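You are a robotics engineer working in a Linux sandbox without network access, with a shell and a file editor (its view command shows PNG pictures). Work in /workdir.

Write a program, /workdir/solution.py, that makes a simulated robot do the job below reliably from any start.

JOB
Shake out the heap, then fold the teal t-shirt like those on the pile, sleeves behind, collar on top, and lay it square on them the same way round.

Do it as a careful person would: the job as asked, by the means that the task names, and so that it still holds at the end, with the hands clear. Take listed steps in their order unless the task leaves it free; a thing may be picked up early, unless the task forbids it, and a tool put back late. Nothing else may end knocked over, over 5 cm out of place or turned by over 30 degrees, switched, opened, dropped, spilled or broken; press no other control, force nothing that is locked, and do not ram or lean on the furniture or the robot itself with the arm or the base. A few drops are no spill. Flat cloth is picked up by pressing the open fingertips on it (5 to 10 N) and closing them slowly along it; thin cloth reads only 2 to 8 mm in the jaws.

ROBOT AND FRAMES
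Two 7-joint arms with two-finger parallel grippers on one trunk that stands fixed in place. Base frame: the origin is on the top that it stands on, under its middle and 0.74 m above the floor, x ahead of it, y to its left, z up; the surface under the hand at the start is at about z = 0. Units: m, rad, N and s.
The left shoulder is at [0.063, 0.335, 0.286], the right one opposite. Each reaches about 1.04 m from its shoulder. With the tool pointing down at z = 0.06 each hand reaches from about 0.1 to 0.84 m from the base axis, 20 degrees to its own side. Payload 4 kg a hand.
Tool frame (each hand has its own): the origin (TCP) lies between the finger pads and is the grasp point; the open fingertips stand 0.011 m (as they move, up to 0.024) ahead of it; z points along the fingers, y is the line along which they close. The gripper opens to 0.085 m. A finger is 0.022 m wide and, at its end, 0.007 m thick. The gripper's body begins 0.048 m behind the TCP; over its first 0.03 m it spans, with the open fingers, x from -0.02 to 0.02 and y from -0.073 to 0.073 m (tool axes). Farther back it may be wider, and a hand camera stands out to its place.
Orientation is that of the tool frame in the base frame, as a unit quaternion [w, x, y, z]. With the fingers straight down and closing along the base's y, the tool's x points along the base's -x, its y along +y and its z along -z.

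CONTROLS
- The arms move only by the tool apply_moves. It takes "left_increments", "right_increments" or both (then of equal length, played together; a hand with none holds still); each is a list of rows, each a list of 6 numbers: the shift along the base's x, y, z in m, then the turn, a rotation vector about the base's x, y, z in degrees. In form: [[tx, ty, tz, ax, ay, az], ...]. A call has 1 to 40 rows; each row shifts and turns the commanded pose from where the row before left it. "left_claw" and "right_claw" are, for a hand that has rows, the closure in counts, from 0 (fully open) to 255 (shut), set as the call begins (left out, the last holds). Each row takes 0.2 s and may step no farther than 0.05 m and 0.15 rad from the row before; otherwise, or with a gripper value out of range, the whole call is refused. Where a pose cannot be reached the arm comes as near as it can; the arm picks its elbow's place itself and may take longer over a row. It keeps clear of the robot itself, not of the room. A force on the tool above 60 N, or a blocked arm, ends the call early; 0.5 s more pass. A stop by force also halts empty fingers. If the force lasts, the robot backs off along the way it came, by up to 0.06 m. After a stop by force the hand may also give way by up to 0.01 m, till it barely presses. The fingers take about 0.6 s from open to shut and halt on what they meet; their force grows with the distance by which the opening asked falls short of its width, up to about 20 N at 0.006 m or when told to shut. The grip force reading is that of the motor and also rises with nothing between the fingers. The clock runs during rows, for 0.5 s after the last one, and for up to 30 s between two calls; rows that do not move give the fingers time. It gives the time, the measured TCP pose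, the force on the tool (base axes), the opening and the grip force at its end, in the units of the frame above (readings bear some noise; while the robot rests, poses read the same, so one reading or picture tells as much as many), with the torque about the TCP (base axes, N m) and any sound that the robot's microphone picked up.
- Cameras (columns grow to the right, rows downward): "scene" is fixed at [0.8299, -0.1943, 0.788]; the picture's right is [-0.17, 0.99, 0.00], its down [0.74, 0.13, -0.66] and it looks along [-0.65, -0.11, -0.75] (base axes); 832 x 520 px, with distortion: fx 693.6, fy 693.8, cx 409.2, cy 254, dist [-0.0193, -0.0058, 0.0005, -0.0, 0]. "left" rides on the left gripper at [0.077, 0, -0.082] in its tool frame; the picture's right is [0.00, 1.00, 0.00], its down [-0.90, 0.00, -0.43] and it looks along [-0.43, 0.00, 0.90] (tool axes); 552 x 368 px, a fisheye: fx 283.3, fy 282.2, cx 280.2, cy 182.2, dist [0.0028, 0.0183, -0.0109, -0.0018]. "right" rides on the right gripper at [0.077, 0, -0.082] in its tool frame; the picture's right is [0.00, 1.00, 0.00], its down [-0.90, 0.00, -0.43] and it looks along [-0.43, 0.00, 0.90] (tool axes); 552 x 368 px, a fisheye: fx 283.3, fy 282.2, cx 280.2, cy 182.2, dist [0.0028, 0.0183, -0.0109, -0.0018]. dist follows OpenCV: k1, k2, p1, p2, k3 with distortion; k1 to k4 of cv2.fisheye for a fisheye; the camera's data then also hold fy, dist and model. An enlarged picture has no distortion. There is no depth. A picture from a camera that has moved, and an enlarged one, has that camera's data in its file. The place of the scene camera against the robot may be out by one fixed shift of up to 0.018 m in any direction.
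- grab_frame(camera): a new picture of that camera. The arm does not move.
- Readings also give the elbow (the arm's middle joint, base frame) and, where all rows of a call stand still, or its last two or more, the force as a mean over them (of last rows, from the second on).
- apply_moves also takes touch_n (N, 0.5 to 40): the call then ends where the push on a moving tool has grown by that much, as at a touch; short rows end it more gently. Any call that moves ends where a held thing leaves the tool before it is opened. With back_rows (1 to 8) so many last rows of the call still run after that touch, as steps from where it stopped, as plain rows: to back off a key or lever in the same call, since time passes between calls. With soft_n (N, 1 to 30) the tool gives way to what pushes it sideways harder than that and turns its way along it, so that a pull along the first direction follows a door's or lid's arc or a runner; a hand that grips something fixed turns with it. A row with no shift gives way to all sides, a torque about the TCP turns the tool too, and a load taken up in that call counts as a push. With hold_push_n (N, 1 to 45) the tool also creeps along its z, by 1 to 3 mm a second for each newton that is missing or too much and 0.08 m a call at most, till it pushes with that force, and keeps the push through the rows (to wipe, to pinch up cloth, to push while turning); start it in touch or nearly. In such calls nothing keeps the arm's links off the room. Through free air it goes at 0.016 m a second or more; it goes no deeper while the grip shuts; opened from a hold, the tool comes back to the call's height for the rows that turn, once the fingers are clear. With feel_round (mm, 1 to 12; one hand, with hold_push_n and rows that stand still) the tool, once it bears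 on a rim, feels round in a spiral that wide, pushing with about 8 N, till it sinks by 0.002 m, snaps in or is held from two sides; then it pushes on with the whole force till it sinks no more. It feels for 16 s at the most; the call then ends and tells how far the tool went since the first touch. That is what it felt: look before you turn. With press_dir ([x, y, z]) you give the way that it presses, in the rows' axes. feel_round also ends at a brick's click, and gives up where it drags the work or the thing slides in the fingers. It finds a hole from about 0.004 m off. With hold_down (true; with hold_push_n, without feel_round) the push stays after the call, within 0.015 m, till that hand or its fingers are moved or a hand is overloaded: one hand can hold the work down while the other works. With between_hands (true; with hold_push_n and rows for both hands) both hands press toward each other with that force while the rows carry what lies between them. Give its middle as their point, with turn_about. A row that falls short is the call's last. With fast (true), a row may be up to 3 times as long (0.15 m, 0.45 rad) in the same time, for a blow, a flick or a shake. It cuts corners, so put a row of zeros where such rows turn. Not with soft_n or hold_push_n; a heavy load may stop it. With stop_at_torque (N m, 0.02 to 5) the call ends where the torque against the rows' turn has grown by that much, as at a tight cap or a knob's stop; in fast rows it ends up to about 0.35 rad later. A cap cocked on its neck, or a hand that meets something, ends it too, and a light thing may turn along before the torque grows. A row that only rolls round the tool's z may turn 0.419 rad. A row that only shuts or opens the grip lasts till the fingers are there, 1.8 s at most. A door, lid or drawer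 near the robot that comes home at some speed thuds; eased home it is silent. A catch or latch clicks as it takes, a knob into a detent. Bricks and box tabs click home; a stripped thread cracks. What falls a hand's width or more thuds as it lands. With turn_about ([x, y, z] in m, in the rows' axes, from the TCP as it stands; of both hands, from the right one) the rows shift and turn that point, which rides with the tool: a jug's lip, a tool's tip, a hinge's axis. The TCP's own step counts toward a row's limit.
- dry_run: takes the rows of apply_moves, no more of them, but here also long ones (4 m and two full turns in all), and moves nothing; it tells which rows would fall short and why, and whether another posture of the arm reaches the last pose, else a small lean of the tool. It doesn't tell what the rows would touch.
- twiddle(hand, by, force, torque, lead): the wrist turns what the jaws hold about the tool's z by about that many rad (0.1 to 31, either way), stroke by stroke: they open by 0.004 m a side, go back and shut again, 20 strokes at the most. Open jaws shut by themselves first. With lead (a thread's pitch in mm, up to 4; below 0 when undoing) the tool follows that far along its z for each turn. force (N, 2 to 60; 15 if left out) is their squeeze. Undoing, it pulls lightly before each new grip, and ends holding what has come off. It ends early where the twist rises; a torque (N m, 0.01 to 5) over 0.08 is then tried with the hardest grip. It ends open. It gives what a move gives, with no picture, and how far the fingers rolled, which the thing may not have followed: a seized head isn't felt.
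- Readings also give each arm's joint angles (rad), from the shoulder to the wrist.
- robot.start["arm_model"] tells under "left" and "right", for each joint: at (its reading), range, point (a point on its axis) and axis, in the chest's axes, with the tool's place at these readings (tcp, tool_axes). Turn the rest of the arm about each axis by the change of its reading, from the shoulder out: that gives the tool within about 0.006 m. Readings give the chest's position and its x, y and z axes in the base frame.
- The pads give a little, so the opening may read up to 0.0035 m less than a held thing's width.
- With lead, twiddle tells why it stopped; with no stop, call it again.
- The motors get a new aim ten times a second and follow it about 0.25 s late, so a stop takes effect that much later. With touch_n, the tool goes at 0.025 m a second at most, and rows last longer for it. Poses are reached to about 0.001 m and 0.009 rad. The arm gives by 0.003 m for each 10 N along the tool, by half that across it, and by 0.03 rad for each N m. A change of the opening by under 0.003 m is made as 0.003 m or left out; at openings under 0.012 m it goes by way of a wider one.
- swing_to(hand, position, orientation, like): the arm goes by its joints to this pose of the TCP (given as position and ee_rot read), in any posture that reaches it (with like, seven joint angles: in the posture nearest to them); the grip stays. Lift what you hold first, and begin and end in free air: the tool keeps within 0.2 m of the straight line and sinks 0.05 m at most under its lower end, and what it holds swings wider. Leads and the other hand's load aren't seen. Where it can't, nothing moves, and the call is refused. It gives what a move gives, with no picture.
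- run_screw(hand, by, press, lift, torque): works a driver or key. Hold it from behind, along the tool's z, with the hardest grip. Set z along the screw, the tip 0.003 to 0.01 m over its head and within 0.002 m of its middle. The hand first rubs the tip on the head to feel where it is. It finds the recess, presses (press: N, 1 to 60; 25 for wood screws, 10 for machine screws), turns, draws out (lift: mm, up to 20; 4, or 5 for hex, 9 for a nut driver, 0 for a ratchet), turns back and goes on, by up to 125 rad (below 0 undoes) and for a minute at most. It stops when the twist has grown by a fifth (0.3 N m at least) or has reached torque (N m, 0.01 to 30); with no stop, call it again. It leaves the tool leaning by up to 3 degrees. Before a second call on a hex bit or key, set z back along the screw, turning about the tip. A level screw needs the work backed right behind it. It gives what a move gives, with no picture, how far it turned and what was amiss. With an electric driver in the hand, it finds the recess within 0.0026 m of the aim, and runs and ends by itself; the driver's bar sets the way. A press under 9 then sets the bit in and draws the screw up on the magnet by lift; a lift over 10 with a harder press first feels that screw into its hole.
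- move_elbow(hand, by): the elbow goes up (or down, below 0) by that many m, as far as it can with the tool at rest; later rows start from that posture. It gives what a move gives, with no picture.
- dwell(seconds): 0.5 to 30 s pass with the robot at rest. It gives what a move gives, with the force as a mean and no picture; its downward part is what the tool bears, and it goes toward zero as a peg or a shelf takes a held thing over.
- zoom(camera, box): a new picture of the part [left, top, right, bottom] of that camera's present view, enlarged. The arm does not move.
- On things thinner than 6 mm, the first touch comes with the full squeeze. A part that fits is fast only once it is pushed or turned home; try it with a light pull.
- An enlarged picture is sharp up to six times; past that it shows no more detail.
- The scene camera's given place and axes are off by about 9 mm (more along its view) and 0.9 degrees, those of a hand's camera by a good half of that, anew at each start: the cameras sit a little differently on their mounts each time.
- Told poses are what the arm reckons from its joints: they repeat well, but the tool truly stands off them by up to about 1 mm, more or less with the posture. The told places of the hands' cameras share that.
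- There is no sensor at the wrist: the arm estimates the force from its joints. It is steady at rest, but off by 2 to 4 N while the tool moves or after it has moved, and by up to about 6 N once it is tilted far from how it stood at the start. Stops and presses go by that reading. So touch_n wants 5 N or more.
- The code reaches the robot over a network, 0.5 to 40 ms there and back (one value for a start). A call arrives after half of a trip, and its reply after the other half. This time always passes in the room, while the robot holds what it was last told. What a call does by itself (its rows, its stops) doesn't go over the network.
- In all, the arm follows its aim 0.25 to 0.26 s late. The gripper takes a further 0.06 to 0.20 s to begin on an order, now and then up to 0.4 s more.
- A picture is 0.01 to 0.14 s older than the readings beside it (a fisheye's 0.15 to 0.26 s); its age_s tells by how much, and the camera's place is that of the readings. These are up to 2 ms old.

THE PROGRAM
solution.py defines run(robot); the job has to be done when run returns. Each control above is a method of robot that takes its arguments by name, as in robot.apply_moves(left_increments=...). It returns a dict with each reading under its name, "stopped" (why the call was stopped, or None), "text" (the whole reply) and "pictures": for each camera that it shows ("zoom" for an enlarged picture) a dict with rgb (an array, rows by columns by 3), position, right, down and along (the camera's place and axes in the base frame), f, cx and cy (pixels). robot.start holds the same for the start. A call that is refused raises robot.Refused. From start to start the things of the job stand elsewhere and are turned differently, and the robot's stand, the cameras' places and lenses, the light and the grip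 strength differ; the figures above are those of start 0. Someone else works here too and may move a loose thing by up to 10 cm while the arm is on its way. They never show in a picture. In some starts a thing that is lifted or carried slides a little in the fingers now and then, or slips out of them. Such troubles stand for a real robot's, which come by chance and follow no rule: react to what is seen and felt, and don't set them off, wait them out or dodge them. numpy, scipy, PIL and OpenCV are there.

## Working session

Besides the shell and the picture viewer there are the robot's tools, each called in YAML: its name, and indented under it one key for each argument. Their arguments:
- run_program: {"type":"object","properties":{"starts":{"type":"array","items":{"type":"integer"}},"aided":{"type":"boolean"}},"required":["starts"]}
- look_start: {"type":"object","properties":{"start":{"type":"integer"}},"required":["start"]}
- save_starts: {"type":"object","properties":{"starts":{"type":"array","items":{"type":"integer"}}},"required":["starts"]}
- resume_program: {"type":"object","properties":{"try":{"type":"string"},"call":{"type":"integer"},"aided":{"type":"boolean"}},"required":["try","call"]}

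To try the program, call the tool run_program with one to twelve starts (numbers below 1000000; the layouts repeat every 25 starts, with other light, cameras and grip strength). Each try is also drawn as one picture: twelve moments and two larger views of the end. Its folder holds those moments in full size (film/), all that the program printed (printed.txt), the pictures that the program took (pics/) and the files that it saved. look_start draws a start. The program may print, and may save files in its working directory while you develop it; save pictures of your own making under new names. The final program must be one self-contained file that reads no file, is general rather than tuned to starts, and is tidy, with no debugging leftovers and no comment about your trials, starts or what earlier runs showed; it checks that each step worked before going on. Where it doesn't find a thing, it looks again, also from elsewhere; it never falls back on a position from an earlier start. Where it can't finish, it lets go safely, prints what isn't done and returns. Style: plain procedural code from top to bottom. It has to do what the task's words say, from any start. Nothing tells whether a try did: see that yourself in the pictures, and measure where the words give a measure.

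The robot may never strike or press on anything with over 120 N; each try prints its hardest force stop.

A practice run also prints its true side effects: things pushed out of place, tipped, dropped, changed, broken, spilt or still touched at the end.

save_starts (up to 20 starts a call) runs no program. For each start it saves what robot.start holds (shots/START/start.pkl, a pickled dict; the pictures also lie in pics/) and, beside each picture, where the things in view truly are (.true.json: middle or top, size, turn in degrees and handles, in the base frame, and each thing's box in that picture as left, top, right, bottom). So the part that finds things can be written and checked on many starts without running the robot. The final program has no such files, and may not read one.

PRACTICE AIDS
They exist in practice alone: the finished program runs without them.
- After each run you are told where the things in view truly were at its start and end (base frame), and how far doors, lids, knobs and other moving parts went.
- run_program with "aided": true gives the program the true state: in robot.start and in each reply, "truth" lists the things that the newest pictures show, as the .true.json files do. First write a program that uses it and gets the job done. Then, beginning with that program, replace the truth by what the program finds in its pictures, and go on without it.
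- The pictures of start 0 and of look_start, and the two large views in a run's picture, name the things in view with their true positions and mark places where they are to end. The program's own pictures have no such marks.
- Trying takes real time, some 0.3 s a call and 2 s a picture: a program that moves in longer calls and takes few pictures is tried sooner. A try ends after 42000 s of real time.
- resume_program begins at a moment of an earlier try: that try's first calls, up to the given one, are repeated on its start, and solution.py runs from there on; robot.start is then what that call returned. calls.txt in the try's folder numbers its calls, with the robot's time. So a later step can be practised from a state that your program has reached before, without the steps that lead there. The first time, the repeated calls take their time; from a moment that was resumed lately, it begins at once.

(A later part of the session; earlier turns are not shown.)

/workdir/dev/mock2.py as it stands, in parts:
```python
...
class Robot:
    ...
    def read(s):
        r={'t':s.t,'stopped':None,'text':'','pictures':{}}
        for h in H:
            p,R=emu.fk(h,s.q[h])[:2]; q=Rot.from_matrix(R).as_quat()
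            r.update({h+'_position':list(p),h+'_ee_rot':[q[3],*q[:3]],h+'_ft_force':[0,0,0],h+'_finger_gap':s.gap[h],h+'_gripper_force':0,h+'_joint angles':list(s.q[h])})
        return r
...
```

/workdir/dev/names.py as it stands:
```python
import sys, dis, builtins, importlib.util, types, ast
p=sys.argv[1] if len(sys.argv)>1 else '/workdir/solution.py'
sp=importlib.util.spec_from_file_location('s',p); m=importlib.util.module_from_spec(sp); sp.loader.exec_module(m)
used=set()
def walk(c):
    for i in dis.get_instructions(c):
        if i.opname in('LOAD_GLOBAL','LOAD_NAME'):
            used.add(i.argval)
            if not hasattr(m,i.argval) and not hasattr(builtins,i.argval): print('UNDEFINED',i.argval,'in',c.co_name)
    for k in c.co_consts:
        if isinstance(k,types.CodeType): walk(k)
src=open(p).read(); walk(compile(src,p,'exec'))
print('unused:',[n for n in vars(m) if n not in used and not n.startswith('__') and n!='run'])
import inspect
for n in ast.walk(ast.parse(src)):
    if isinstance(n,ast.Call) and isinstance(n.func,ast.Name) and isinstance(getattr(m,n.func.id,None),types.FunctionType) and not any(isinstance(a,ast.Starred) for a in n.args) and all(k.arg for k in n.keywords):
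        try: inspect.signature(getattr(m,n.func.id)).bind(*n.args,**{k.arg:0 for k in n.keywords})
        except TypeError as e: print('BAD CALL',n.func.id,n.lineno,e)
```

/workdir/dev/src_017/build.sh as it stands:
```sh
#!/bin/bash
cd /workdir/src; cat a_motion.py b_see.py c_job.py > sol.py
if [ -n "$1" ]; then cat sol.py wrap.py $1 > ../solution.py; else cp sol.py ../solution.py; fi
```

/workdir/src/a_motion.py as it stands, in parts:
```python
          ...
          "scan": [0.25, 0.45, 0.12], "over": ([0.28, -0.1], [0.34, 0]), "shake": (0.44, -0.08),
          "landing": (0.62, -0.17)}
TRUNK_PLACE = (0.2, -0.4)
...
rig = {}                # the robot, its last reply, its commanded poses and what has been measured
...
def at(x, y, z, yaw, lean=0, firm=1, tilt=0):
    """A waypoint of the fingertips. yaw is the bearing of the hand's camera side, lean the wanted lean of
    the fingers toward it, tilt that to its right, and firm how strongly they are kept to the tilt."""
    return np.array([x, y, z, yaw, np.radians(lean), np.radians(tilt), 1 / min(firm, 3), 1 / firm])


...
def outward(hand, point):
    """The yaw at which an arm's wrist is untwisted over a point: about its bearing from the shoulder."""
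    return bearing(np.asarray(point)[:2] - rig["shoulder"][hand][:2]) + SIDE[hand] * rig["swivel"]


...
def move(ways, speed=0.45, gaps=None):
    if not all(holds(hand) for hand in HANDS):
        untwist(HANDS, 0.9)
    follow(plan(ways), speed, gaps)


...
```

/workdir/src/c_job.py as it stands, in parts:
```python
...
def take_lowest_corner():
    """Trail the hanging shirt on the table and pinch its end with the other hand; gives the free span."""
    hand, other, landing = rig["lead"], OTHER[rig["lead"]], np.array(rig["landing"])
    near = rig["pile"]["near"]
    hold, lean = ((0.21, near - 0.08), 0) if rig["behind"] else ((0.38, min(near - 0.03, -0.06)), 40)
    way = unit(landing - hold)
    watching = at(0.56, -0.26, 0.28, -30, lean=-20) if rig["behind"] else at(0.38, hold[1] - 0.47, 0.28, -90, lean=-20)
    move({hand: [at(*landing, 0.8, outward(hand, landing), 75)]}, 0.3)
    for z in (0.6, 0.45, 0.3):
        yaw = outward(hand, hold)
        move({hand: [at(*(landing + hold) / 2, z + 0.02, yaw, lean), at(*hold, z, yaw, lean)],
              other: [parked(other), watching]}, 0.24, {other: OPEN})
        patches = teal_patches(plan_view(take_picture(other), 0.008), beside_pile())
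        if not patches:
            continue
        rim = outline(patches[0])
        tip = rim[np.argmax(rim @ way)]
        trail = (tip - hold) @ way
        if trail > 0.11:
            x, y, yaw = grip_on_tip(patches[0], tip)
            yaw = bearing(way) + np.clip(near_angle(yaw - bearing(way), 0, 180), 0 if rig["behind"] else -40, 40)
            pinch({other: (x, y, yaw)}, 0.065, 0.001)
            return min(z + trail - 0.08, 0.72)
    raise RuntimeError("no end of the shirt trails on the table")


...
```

```bash
cd /workdir; cat dev/ikfit.py | head -30; python3 - <<'E'
s=open('src/c_job.py').read()
s=s.replace("((0.21, near - 0.08), 0)","((0.29, near - 0.08), 10)").replace("at(0.56, -0.26, 0.28, -30, lean=-20)","at(0.62, -0.3, 0.28, -30, lean=-20)")
s=s.replace('''    move({hand: [at(*landing, 0.8, outward(hand, landing), 75)]}, 0.3)
''','''    move({hand: [at(*landing, 0.8, outward(hand, landing), 75)]}, 0.3)
    lowered = landing if rig["behind"] else (landing + hold) / 2
''').replace("at(*(landing + hold) / 2, z + 0.02, yaw, lean)","at(*lowered, z + 0.02, yaw, 40)")
open('src/c_job.py','w').write(s)
s=open('src/a_motion.py').read()
s=s.replace('"landing": (0.62, -0.17)','"landing": (0.68, -0.15)')
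open('src/a_motion.py','w').write(s)
E
cd src; ./build.sh x2.py; cd ..; python3 dev/mock2.py 2 0.155 0 | cut -c1-250 | sed -n '24,38p'
```

```text
import sys,pickle; sys.path.insert(0,'/workdir/dev')
from emu import *
def trace(d):
    out=[]
    with open(f'/workdir/runs/{d}/trace.pkl','rb') as f:
        while True:
            try: out.append(pickle.load(f))
            except EOFError: return out
def jac(h,q):
    p,R,pts,axs=fk(h,q); return p,R,np.vstack([np.cross(axs,p-pts).T,0.3*axs.T])
def step(h,q,p,R,g=None,it=6):
    for i in range(it):
        p1,R1,J=jac(h,q); e=np.r_[p-p1,0.3*rotvec(R@R1.T)]
        Ji=J.T@np.linalg.inv(J@J.T+1e-5*np.eye(6)); dq=Ji@e
        if g is not None and i==0: v=g(h,q); dq+=v-Ji@(J@v)
        q=q+dq
    return q
if __name__=='__main__':
  np.set_printoptions(precision=2,suppress=True,linewidth=200)
  for d in sys.argv[1:]:
    T=[x for x in trace(d) if x[0]!='grab_frame']
    for (n0,k0,r0),(n,k,r) in zip(T,T[1:]):
        if n in('move_elbow','swing_to'):
            h=k['hand']; print(n,h,round(r['t']-r0['t'],1),V(*r0[h+'_joint angles']),V(*r[h+'_joint angles']),r0[h+'_elbow'],r[h+'_elbow'],[ (x,r[x]) for x in r if x not in r0],r['stopped'])
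        if n!='apply_moves' or d!=sys.argv[1]: continue
        for h in ['right']:
            if h+'_increments' not in k: continue
            q=V(*r0[h+'_joint angles']); p,R=fk(h,q)[:2]
            for row in k[h+'_increments']:
                for _ in range(2):
 30 t= 69.5 take_lowest_ r 6 gap 0.25 wall 0.12 lamp 0.23 mast 0.242 0.133 lim j6 0.66 j4 0.40 [0.68 -0.43 0.32] 0 [0.6 -0.2 -2.4 1.6 -0.2 1.4 -0.3] [0.66 -0.14 0.8 ] 86 [-0.2 -0.7 -1.6 0.4 -0.6 0.9 -0.4]
 31 t= 73.2 take_lowest_ r16 gap 0.17 wall 0.12 lamp 0.27 mast 0.242 0.074 lim j3 0.36 j6 0.11 [0.63 -0.3  0.3 ] 15 [0.2 -0.4 -2.7 1.5 0.1 1.4 1.5] [0.28 -0.06 0.62] 24 [0.6 -0.2 -1.7 0.8 -0.2 1.9 -0.3]
 32 t= 74.7 pinch        r 5 gap 0.17 wall 0.12 lamp 0.27 mast 0.113 0.114 lim j3 0.35 j6 0.13 [0.44 -0.12 0.15] 2 [-0.5 -0.8 -2.7 1.3 -0.3 1.1 1.9] [0.28 -0.06 0.62] 24 [0.6 -0.2 -1.7 0.8 -0.2 1.9 -0.3]
 33 t= 75.8 pinch        r 3 gap 0.19 wall 0.12 lamp 0.27 mast 0.115 0.114 lim j3 0.28 j6 0.13 [0.44 -0.12 0.04] 0 [-0.5 -0.9 -2.8 1.4 -0.4 0.9 2. ] [0.28 -0.06 0.62] 24 [0.6 -0.2 -1.7 0.8 -0.2 1.9 -0.3]
 34 t= 76.9 pinch        r 3 gap 0.24 wall 0.12 lamp 0.27 mast 0.123 0.114 lim j3 0.27 j6 0.13 [0.44 -0.12 0.02] 0 [-0.5 -0.9 -2.8 1.4 -0.4 0.9 2. ] [0.28 -0.06 0.62] 24 [0.6 -0.2 -1.7 0.8 -0.2 1.9 -0.3]
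 40 t= 84.3 shake_out    r17 gap 0.17 wall 0.12 lamp 0.27 mast 0.126 0.045 lim j3 -0.35 j6 0.08 [0.71 -0.73 0.54] 11 [0.6 0. -3.4 1.1 0.  1.9 0.1] [0.49 -0.07 0.54] 24 [-0.4 -0.6 -2.2 0.5 -0.9 1.9 0.8] <<<<
 41 t= 89.0 shake_out    r21 gap 0.34 wall 0.12 lamp 0.45 mast 0.055 0.067 lim j3 -0.34 j4 0.08 [0.23 -0.55 0.1 ] 8 [0.4 0.8 -1.5 2.4 0.9 1.  0.5] [0.04 -0.06 0.04] 12 [0.5 -0.6 -2.4 2.4 -0.7 0.6 1.7] <<<<
 43 t= 90.8 let_go       r 3 gap 0.34 wall 0.12 lamp 0.48 mast 0.070 0.231 lim j4 0.11 j4 0.09 [0.24 -0.55 0.17] 2 [0.2 0.7 -1.9 2.4 0.7 1.1 0.6] [0.05 -0.06 0.17] 15 [0.7 -0.2 -2.1 2.3 -0.3 1.  1.5]
 44 t= 92.7 look_down    r 7 gap 0.33 wall 0.11 lamp 0.41 mast 0.084 0.068 lim j4 0.14 j4 0.31 [0.68 -0.43 0.32] 0 [0.4 -0.2 -2.6 1.6 -0.1 1.4 -0.4] [0.33 -0.1  0.48] 13 [0.3 -0.3 -1.9 1.2 -0.3 1.7 0. ]
 45 t= 94.2 pinch        r 5 gap 0.22 wall 0.12 lamp 0.44 mast 0.150 0.088 lim j3 0.44 j4 0.34 [0.5 -0.35 0.15] 0 [0. -0.4 -2.4 2.1 -0.3 0.8 -0.3] [0.2 -0.08 0.15] 2 [0.5 -0.4 -2.  2.2 -0.5 0.8 -0.1]
 46 t= 96.2 untwist      swing d0.01 off0.06 gap 0.22 wall 0.12 lamp 0.49 mast 0.150 0.181 lim j4 0.48 j4 0.34 [0.5 -0.35 0.15] 0 [0.3 -0.5 -2.  2. -0.6 0.9 0. ] [0.2 -0.08 0.15] 2 [0.5 -0.4 -2.  2.2 -0.5 0.8 -0.1]
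 47 t= 97.3 pinch        r 3 gap 0.22 wall 0.12 lamp 0.50 mast 0.134 0.157 lim j4 0.35 j4 0.22 [0.5 -0.35 0.04] 0 [0.1 -0.7 -2.3 2.2 -0.9 0.7 0.3] [0.2 -0.08 0.04] 0 [0.1 -0.6 -2.4 2.3 -0.9 0.5 0.4]
 48 t= 98.2 pinch        r 2 gap 0.22 wall 0.12 lamp 0.54 mast 0.129 0.153 lim j4 0.35 j4 0.21 [0.5 -0.35 0.02] 0 [0. -0.8 -2.3 2.2 -1.  0.6 0.4] [0.2 -0.08 0.02] 0 [0. -0.7 -2.5 2.3 -1.  0.5 0.5]
 53 t=105.3 fold_in_half r19 gap 0.20 wall 0.05 lamp 0.32 mast 0.037 0.170 lim j6 0.17 j4 0.24 [0.22 -0.1  0.66] 56 [-0.4 -0.6 -1.9 0.4 -0.1 1.6 0.5] [0.18 0.3 0.67] 58 [1. -0.7 -1.5 0.4 -0.4 1.7 -2.4]
 55 t=109.1 fold_in_half r13 gap 0.27 wall 0.06 lamp 0.36 mast 0.049 0.242 lim j6 0.25 j4 0.38 [0.56 -0.13 0.38] 25 [0.1 -0.5 -2.1 1.3 -0.6 1.2 0.1] [0.55 0.28 0.38] 47 [0.3 -1.1 -1.8 0.4 -0.7 1.3 -2.2]
```

```bash
cd /workdir && python3 dev/names.py; cat src/x2.py; wc -l src/*.py
```

```text
unused: []
def experiment(robot):
    global move, find_shoulders, find_overhang, pick_up, lies_square
    D["limit"] = 265
    k = D["start"] // 25 % 4; lay = D["start"] % 25
    _move, _sh, _ov, _pick, _sq = move, find_shoulders, find_overhang, pick_up, lies_square
    seen = {}
    def count(name):
        seen[name] = seen.get(name, 0) + 1
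        return seen[name]
    if lay in (2, 3, 6, 18):
        P.update([{}, {"up": 0.06}, {"up": -0.08}, {"out": 0.07}, {"gap": 2, "clear": 0.11}, {"out": 0.07, "line": -82, "clear": 0.1, "up": 0.03}][k + 3 * (lay in (3, 18))])
        log("P", P)
        def move(ways, speed=0.45, gaps=None):
            _move(ways, speed, gaps)
            who = inspect.stack(0)[1].function
            if who in ("shake", "shake_out", "fold_in_half", "fold_onto_pile"): snap(who + str(count(who)), "scene", *(["right"] if who == "fold_in_half" else []))
        def find_shoulders(*a):
            r = _sh(*a)
            if r is None: raise Stop()
            return r
        def find_overhang(*a):
            r = _ov(*a); pile = rig["pile"]
            if r and abs(r["length"] - 0.357) < 0.019: return r
            log("BLIND")
            return {"fold": np.array([pile["middle"][0] + pile["length"] / 2 - 0.022, pile["near"] + P["over"] + 0.015]), "yaw": 0, "length": 0.357, "skew": 0}
        def lies_square(): _sq(); return True
    else:
        def find_shoulders(*a):
            r = _sh(*a)
            if count("sh") == 1: return None
            if r: raise Stop()
    _run(robot)
   376 src/a_motion.py
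   256 src/b_see.py
   372 src/c_job.py
  1004 src/sol.py
    64 src/wrap.py
    21 src/x1.py
    32 src/x2.py
    22 src/x3.py
  2147 total
```

```bash
cd /workdir && cat src/c_job.py
```

```text
# ---------------------------------------------------------------- looking about

def look_down(y, height=0.46, x=0.355):
    """A picture from the right hand, high over the table, with the left arm out of the way."""
    move({"left": [parked("left") if y > -0.25 else at(0.38, 0.1, 0.3, -45)],
          "right": [at(x, y, height, 0, lean=130 * (0.45 - x), firm=3)]}, 0.5, dict.fromkeys(HANDS, OPEN))
    return take_picture("right")


def look_beside(x, y):
    """The same from over a place beside the pile, or from as near to it as the hand can get."""
    x, y = np.clip((x, y), *rig["over"])
    return look_down(y, x=x)


def measure_pile(height):
    """Measure the pile from straight above, looking along the table until it shows."""
    last = [rig["pile"]["middle"][1]] if "pile" in rig else []
    for y in last + rig["scan"]:
        pile = find_pile(look_down(y, 0.42), height)
        if pile and abs(pile["middle"][1] - y) > 0.05:
            pile = find_pile(look_down(min(pile["middle"][1], max(rig["scan"])), 0.42), height)
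        if pile:
            rig["pile"] = pile
            return
    raise RuntimeError("no pile of folded shirts is in sight")


def face_the_work():
    """Bring both arms to the side of the trunk where the work lies, and set the work frame."""
    if not rig["behind"]:
        swing_to_point("left", parked("left"))
        swing_to_point("right", at(0.4, -0.2, 0.4, 0))
        return
    set_work_frame(180)
    for hand in HANDS[::-1]:
        now = np.array(rig["reply"][hand + "_joint angles"])
        for joints in OVER_THE_TOP[np.abs(OVER_THE_TOP - now)[:, :4].sum(1).argmin():]:
            swing_to_joints(hand, np.r_[joints[:6], joints[6] * np.sign(now[6])])
    measure_pile(0.04)
    pile = rig["pile"]
    set_work_frame(180 + pile["yaw"], TRUNK_PLACE)
    pile["middle"] = axes(pile["yaw"]) @ pile["middle"] + TRUNK_PLACE


def survey():
    """Find the pile and its height, true up the right camera, and find the table's edge."""
    face_the_work()
    for _ in range(3):
        measure_pile(0.04)
        pictures = [take_picture("right")]
        for yaw, lean, back, z in ((-30, 0, -0.03, 0.16), (60, 45, 0.16, 0.2), (150, 15, 0.0, 0.38)):
            move({"right": [at(*(rig["pile"]["print"].mean(0) - back * axes(yaw)[0]), z, yaw, lean, 3)]})
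            pictures.append(take_picture("right"))
        pictures.append(look_beside(0.355, -0.32))
        height = true_up_camera(pictures, 0.04)
        pile = height and find_pile(pictures[0], height)
        if pile:
            rig["pile"] = pile
            rig["edge"] = find_table_edge(pictures[-1])
            return
    raise RuntimeError("the views of the pile don't agree")


def see_shirt(picture):
    """Plan view and patch of the shirt beside the pile; the patch is None where there is none."""
    pile = find_pile(picture, rig["pile"]["top"])
    if pile and pile["width"] < rig["pile"]["width"] + 0.05:
        shift = (pile["print"] - rig["pile"]["print"]).mean(0)
        if 0.015 < np.linalg.norm(shift) < 0.15:
            rig["pile"].update(middle=rig["pile"]["middle"] + shift, near=rig["pile"]["near"] + shift[1],
                               print=pile["print"])
    view = plan_view(picture, 0.004)
    patches = teal_patches(view, beside_pile())
    return view, patches[0] if patches else None


def look_at_heap():
    """A picture from right over the heap, where its height doesn't shift its outline."""
    picture = look_beside(0.355, -0.32)
    patch = see_shirt(picture)[1]
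    if patch is not None:
        over = np.clip(0.85 * PLAN[patch > 0].mean(0) + 0.15 * where("right")[:2], *rig["over"])
        if np.linalg.norm(over - where("right")[:2]) > 0.043:
            return look_beside(*over)
    return picture


# ---------------------------------------------------------------- shaking out

def pick_up(x, y, yaw, height=0.0):
    """Take the shirt with the lead hand, or with the other where that doesn't reach."""
    beyond = y < -0.27 if rig["behind"] else y < -0.36
    hand = OTHER[rig["lead"]] if beyond else rig["lead"]
    yaw = near_angle(yaw, outward(hand, (x, y)), 180)
    from_mast = np.subtract((x, y), to_work([-0.1, 0, 0])[:2])
    if np.linalg.norm(from_mast) < 0.17:
        yaw = bearing(from_mast)
    move({hand: [at(x, y, 0.25, yaw)], OTHER[hand]: [parked(OTHER[hand])]}, 0.5)
    pinch({hand: (x, y, yaw)}, 0.075, height + 0.002)


def lay_down(hand):
    """Lay the shirt that a hand holds along the table with the held end last; gives where that lies."""
    start, end = ((0.5, -0.28), (0.44, -0.1)) if rig["behind"] else ((0.45, -0.6), (0.4, -0.17))
    if hand == rig["lead"]:
        start = rig["shake"]
    x, y, z, yaw = where(hand)[:4]
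    move({hand: [at(x, y, max(z, 0.3), yaw), at(*start, 0.8, outward(hand, start), 50),
                 at(*start, 0.4, outward(hand, start)), at(*end, 0.02, outward(hand, end))],
          OTHER[hand]: [parked(OTHER[hand])]}, 0.3)
    let_go([hand])
    return end


def shake():
    """Lift the shirt clear of the table with the lead hand, and shake it till it hangs out."""
    hand, top = rig["lead"], rig["shake"]
    x, y, z, yaw = where(hand)[:4]
    halfway = max((x + top[0]) / 2, top[0] - 0.1), max((y + top[1]) / 2, top[1] - 0.03)
    move({hand: [at(x, max(y, halfway[1] - 0.05), max(z, 0.2), yaw), at(*halfway, max(z, 0.55), outward(hand, halfway)),
                 at(*top, 0.88, outward(hand, top), 70)], OTHER[hand]: [parked(OTHER[hand])]}, 0.35)
    jerk = np.array([0, 0, 0.1, 0, 0, 0])
    play({hand: [-jerk, 0 * jerk, jerk, 0 * jerk] * 3}, fast=True)


def take_lowest_corner():
    """Trail the hanging shirt on the table and pinch its end with the other hand; gives the free span."""
    hand, other, landing = rig["lead"], OTHER[rig["lead"]], np.array(rig["landing"])
    near = rig["pile"]["near"]
    hold, lean = ((0.29, near - 0.08), 10) if rig["behind"] else ((0.38, min(near - 0.03, -0.06)), 40)
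    way = unit(landing - hold)
    watching = at(0.62, -0.3, 0.28, -30, lean=-20) if rig["behind"] else at(0.38, hold[1] - 0.47, 0.28, -90, lean=-20)
    move({hand: [at(*landing, 0.8, outward(hand, landing), 75)]}, 0.3)
    lowered = landing if rig["behind"] else (landing + hold) / 2
    for z in (0.6, 0.45, 0.3):
        yaw = outward(hand, hold)
        move({hand: [at(*lowered, z + 0.02, yaw, 40), at(*hold, z, yaw, lean)],
              other: [parked(other), watching]}, 0.24, {other: OPEN})
        patches = teal_patches(plan_view(take_picture(other), 0.008), beside_pile())
        if not patches:
            continue
        rim = outline(patches[0])
        tip = rim[np.argmax(rim @ way)]
        trail = (tip - hold) @ way
        if trail > 0.11:
            x, y, yaw = grip_on_tip(patches[0], tip)
            yaw = bearing(way) + np.clip(near_angle(yaw - bearing(way), 0, 180), 0 if rig["behind"] else -40, 40)
            pinch({other: (x, y, yaw)}, 0.065, 0.001)
            return min(z + trail - 0.08, 0.72)
    raise RuntimeError("no end of the shirt trails on the table")


def spread_ahead(span):
    """Ways that lower the stretched shirt beyond the table's edge and draw it in flat."""
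    edge = rig["edge"]
    left = min(rig["pile"]["near"] - 0.04, -0.1, span / 2 - 0.42)
    right = max(left - span, -0.82)
    path = [(edge - 0.07, 0.55), (edge + 0.11, 0.5), (edge + 0.11, 0.23), (edge - 0.07, 0.08)]
    ways = {}
    for hand, y, end in (("left", left, (0.14, left)), ("right", right, (0.05 + max(right + 0.72, 0), max(right, -0.735)))):
        now = where(hand)
        first = at(0.43, (now[1] + y) / 2, max(now[2], 0.3), -80)
        ways[hand] = [first] + [at(x, y, z, -85) for x, z in path] + [at(end[0] + 0.03, y, 0.06, -85), at(*end, 0.02, -85)]
    return ways


P = {"aside": 0.03, "step": 0.03, "tilt": -25, "over": 0.06, "clear": 0.08, "out": 0, "up": 0, "gap": 3, "line": -72}


def spread_behind(span):
    """Ways that lay the shoulders of the stretched shirt down from above, between the mast and the pile,
    and lead its hem round the foot of the left arm."""
    y = rig["pile"]["near"] - P["clear"]
    out, up = P["out"], P["up"]
    right = [(0.42, 0.6), (0.48 + out, 0.56), (0.5 + out, 0.52), (0.42 + out, 0.41), (0.3 + out / 2, 0.24), (0.17, 0.12), (0.04, 0.02), (0.04, 0.02)]
    left = [at(*((x, y) + span * axes(P["line"])[0]), z, -10) for x, z in right[1:4]]
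    round_foot = [(42, 0.48 + up, 10), (88, 0.45 + up, 30), (118, 0.34 + up, 45), (140, 0.08, 50)]
    if P["gap"] == 2: round_foot[2:] = [(105, 0.33 + up, 45), (110, 0.08, 50)]
    left += [at(*(rig["shoulder"]["left"][:2] + 0.2 * axes(angle)[0]), z, yaw) for angle, z, yaw in round_foot]
    return {"right": [at(x, y, z, 100 - 100 * z, 30 * x) for x, z in right], "left": [at(0.58, -0.3, 0.3, -10)] + left}


def shake_out():
    """Shake the shirt that the lead hand holds, and spread it on the table by two opposite corners."""
    shake()
    span = take_lowest_corner()
    ways = spread_behind(span) if rig["behind"] else spread_ahead(span)
    move({hand: way[:3] for hand, way in ways.items()}, 0.3)
    move({hand: way[3:] for hand, way in ways.items()}, 0.245)
    let_go(HANDS, 0.05)


# ---------------------------------------------------------------- folding

def fold_in_half(shoulders, length):
    """Hang the shirt by its shoulders, lay its lower half down going out and the rest on it coming back.
    Where the table has no room for it, it is laid partly across the pile."""
    pile = rig["pile"]
    span = np.clip(np.linalg.norm(np.subtract(shoulders["left"], shoulders["right"])[:2]), 0.38, 0.42)
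    side = {hand: SIDE[hand] * SIDE[rig["lead"]] for hand in HANDS}
    if rig["behind"]:
        middle, fold = pile["near"] + P["over"], pile["middle"][0] + pile["length"] / 2
        floor, flip = {"left": P["step"], "right": pile["top"] - 0.005}, {"left": -1, "right": 1}
    else:
        middle, fold = np.clip(pile["near"] - 0.33, -0.47, -0.39), rig["edge"] - 0.028
        floor, flip = dict.fromkeys(HANDS, 0), dict.fromkeys(HANDS, 1)
    upper = length - 0.059
    lower = SHIRT_LENGTH - length
    y = {hand: middle + side[hand] * span / 2 for hand in HANDS}

    def tilt(hand, x):
        round_mast = rig["behind"] and hand == "left"
        return np.interp(x, (0.2, 0.57), (55, -15)) if round_mast else P["tilt"]

    def hanging(*path):
        return {hand: [at(x, y[hand] + aside, floor[hand] + z, -90 * flip[hand], flip[hand] * side[hand] * SLOPE, 3,
                          tilt(hand, x) * flip[hand]) for x, aside, z in path] for hand in HANDS}

    def lying(*path):
        return {hand: [at(x, y[hand], floor[hand] + z, -90 * flip[hand] - side[hand] * SLOPE, firm=firm)
                       for x, z, firm in path] for hand in HANDS}

    spots = {hand: (*spot[:2], spot[2] + 90 - 90 * flip[hand]) for hand, spot in shoulders.items()}
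    pinch(spots, 0.04)
    ways = hanging((0.42, -0.06, 0.64) if rig["behind"] else (0.3, 0.03, 0.6), (fold - lower - 0.04, P["aside"], 0.62))
    move({hand: [at(spot[0], spot[1] + 0.08 * rig["behind"], 0.2, spot[2])] + ways[hand] for hand, spot in spots.items()}, 0.3)
    set_jaws(dict.fromkeys(HANDS, 0))
    move(hanging((fold - lower + 0.12, 0.02, 0.53), (fold + 0.03, 0, upper + 0.03)), 0.2)
    move(lying((fold - upper + 0.06, 0.06, 3), (fold - upper - 0.006, 0.016 if rig["behind"] else 0.006, 30)), 0.2)
    let_go(HANDS, 0.035)


def fold_onto_pile(half):
    """Lift the shirt along the side fold that is next to the left arm, so that this side hangs behind it, and
    lay it on the pile: the other sleeve and side first, then the front over them."""
    pile, sign = rig["pile"], SIDE[rig["lead"]]
    side = (pile["width"] + EASE) / 2
    ridge = SIDE_GAP / 2
    front = 2 * side - ridge
    hem = SHIRT_LENGTH - half["length"]
    from_fold = {"left": -0.025, "right": 0.022 - min(hem, half["length"] - 0.035)}
    spots = {hand: (*(half["fold"] + np.array([from_fold[hand], sign * side]) @ axes(half["yaw"])), half["yaw"])
             for hand in HANDS}
    pinch(spots, SIDE_GAP, 0.002)
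    fold = (pile["length"] + half["length"]) / 4 - EASE / 2
    twist = {"left": 0, "right": 20 * sign}     # keeps the overhanging collar from curling back

    def both(*path):
        return {hand: [at(*(pile["middle"] + np.array([fold + from_fold[hand], sign * across]) @ axes(pile["yaw"])),
                          pile["top"] + z, pile["yaw"] + twist[hand] * (z > 0.1), firm=firm)
                       for across, z, firm in path] for hand in HANDS}

    ways = both((0.185 - side, front + 0.23, 1))
    move({hand: [at(x, y - sign * 0.05, 0.2, yaw + twist[hand]), at(x, y, 0.52, yaw + twist[hand])] + ways[hand]
          for hand, (x, y, yaw) in spots.items()}, 0.24)
    set_jaws(dict.fromkeys(HANDS, 0))
    move(both((0.08 - side, front + 0.12, 1), (-0.052 - side, front + 0.046, 1)), 0.18)
    move(both((-0.042 - side, front + 0.02, 1), (side - ridge - 0.052, 0.06, 3), (side - ridge + 0.003, 0.014, 30)), 0.18)
    set_jaws(dict.fromkeys(HANDS, 0.03))
    move(both((side + 0.01, 0.03, 3)), 0.1)
    let_go(HANDS, 0.03)


def lies_square():
    """Whether the pile, with the shirt on it, has kept its outline and shows the print in its place."""
    pile = rig["pile"]
    now = find_pile(look_down(pile["middle"][1], 0.42), pile["top"] + 0.01)
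    if now is None:
        return False
    shift = np.abs(axes(pile["yaw"]) @ (now["middle"] - pile["middle"]))
    overhang = shift + np.array([now["length"] - pile["length"], now["width"] - pile["width"]]) / 2
    return overhang.max() < 0.02 and np.abs(now["print"] - pile["print"]).max() < 0.025


def take_off_pile(tries):
    """Pinch the shirt where it lies on the pile, at another place each time."""
    pile = rig["pile"]
    place = np.array([(-0.145, 0.08), (0, 0), (0.09, 0.07), (0, -0.08)][tries % 4])
    pick_up(*(pile["middle"] + place @ axes(pile["yaw"])), pile["yaw"], pile["top"])


# ---------------------------------------------------------------- the job

def next_step(job):
    """See how things stand and do the step that follows from it; gives True when the job is done."""
    lead, other = rig["lead"], OTHER[rig["lead"]]
    if holds(lead):
        if holds(other):
            let_go([other])
        job["state"] = "heap"
        shake_out()
        job["state"] = "spread"
        return False
    if holds(other):
        job["state"] = "heap"
        pick_up(*lay_down(other), -90)
        return False

    picture = look_at_heap() if job["state"] == "heap" else look_beside(0.43, -0.39)
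    view, patch = see_shirt(picture)
    if patch is None:
        job["searches"] += 1
        take_off_pile(job["searches"] - 1)
        return False

    length = rig["pile"]["length"] + EASE
    if job["state"] == "halved" and job["failures"] < 2:
        half = find_overhang(picture) if rig["behind"] else find_half_fold(view, patch)
        if half and abs(half["length"] - length) < 0.02 and abs(half["skew"]) < 0.1:
            if not rig["behind"]:
                measure_pile(rig["pile"]["top"])
            fold_onto_pile(half)
            job["state"] = "heap"
            return lies_square()
    if job["state"] == "spread" and job["failures"] < 2:
        shoulders = find_shoulders(view, patch)
        if shoulders:
            fold_in_half(shoulders, length)
            job["state"] = "halved"
            return False

    # The tip that hung lowest in a spread shirt is a corner, and sooner or later the sleeve that brings it back up.
    face = -1 if find_print(view, patch) is None else 1
    toward = {"heap": (-0.03, 0.015), "spread": (0.5, 0), "halved": (0, 0.3 * face)}[job["state"]]
    tip = find_tip(patch, toward)
    if tip is None:
        raise RuntimeError("no part of the shirt lies within reach")
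    pick_up(*grip_on_tip(patch, tip, 0.042 + 0.03 * job["failures"]))
    return False


def stand_clear():
    """Put down on the table whatever is still held, and take both hands up and away."""
    troubles = RuntimeError, rig["robot"].Refused
    for hand in HANDS:
        with suppress(*troubles):
            if holds(hand):
                let_go([OTHER[hand]])
                lay_down(hand)
    with suppress(*troubles):
        let_go(HANDS, OPEN)
    with suppress(*troubles):
        move({hand: [parked(hand)] for hand in HANDS})


def run(robot):
    arm = robot.start["arm_model"]["left"]
    chain = np.vstack([np.array(arm["point"])[1::2], arm["tcp"]])
    behind = work_is_behind(robot.start["pictures"]["scene"])
    rig.clear()
    rig.update(BEHIND if behind else AHEAD, behind=behind, robot=robot, reply=robot.start, aim={}, shoulder={},
               mount=dict.fromkeys(HANDS, np.zeros(6)), links=np.linalg.norm(np.diff(chain, axis=0), axis=1))
    set_work_frame(0)
    job = {"state": "heap", "searches": 0, "failures": 0, "knocks": 0}
    done = False
    for _ in range(STEPS):
        try:
            if "edge" not in rig:
                survey()
            done, job["failures"] = next_step(job), 0
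        except (RuntimeError, robot.Refused) as trouble:
            print("A step failed:", trouble)
            job["failures"] += 1
            job["knocks"] += "force" in str(trouble)
        if done or job["failures"] > 5 or job["knocks"] > ("edge" in rig):
            break
    if "edge" in rig:
        stand_clear()
    print("The shirt lies folded on the pile." if done else "Not done: the shirt does not lie neatly folded on the pile.")
```

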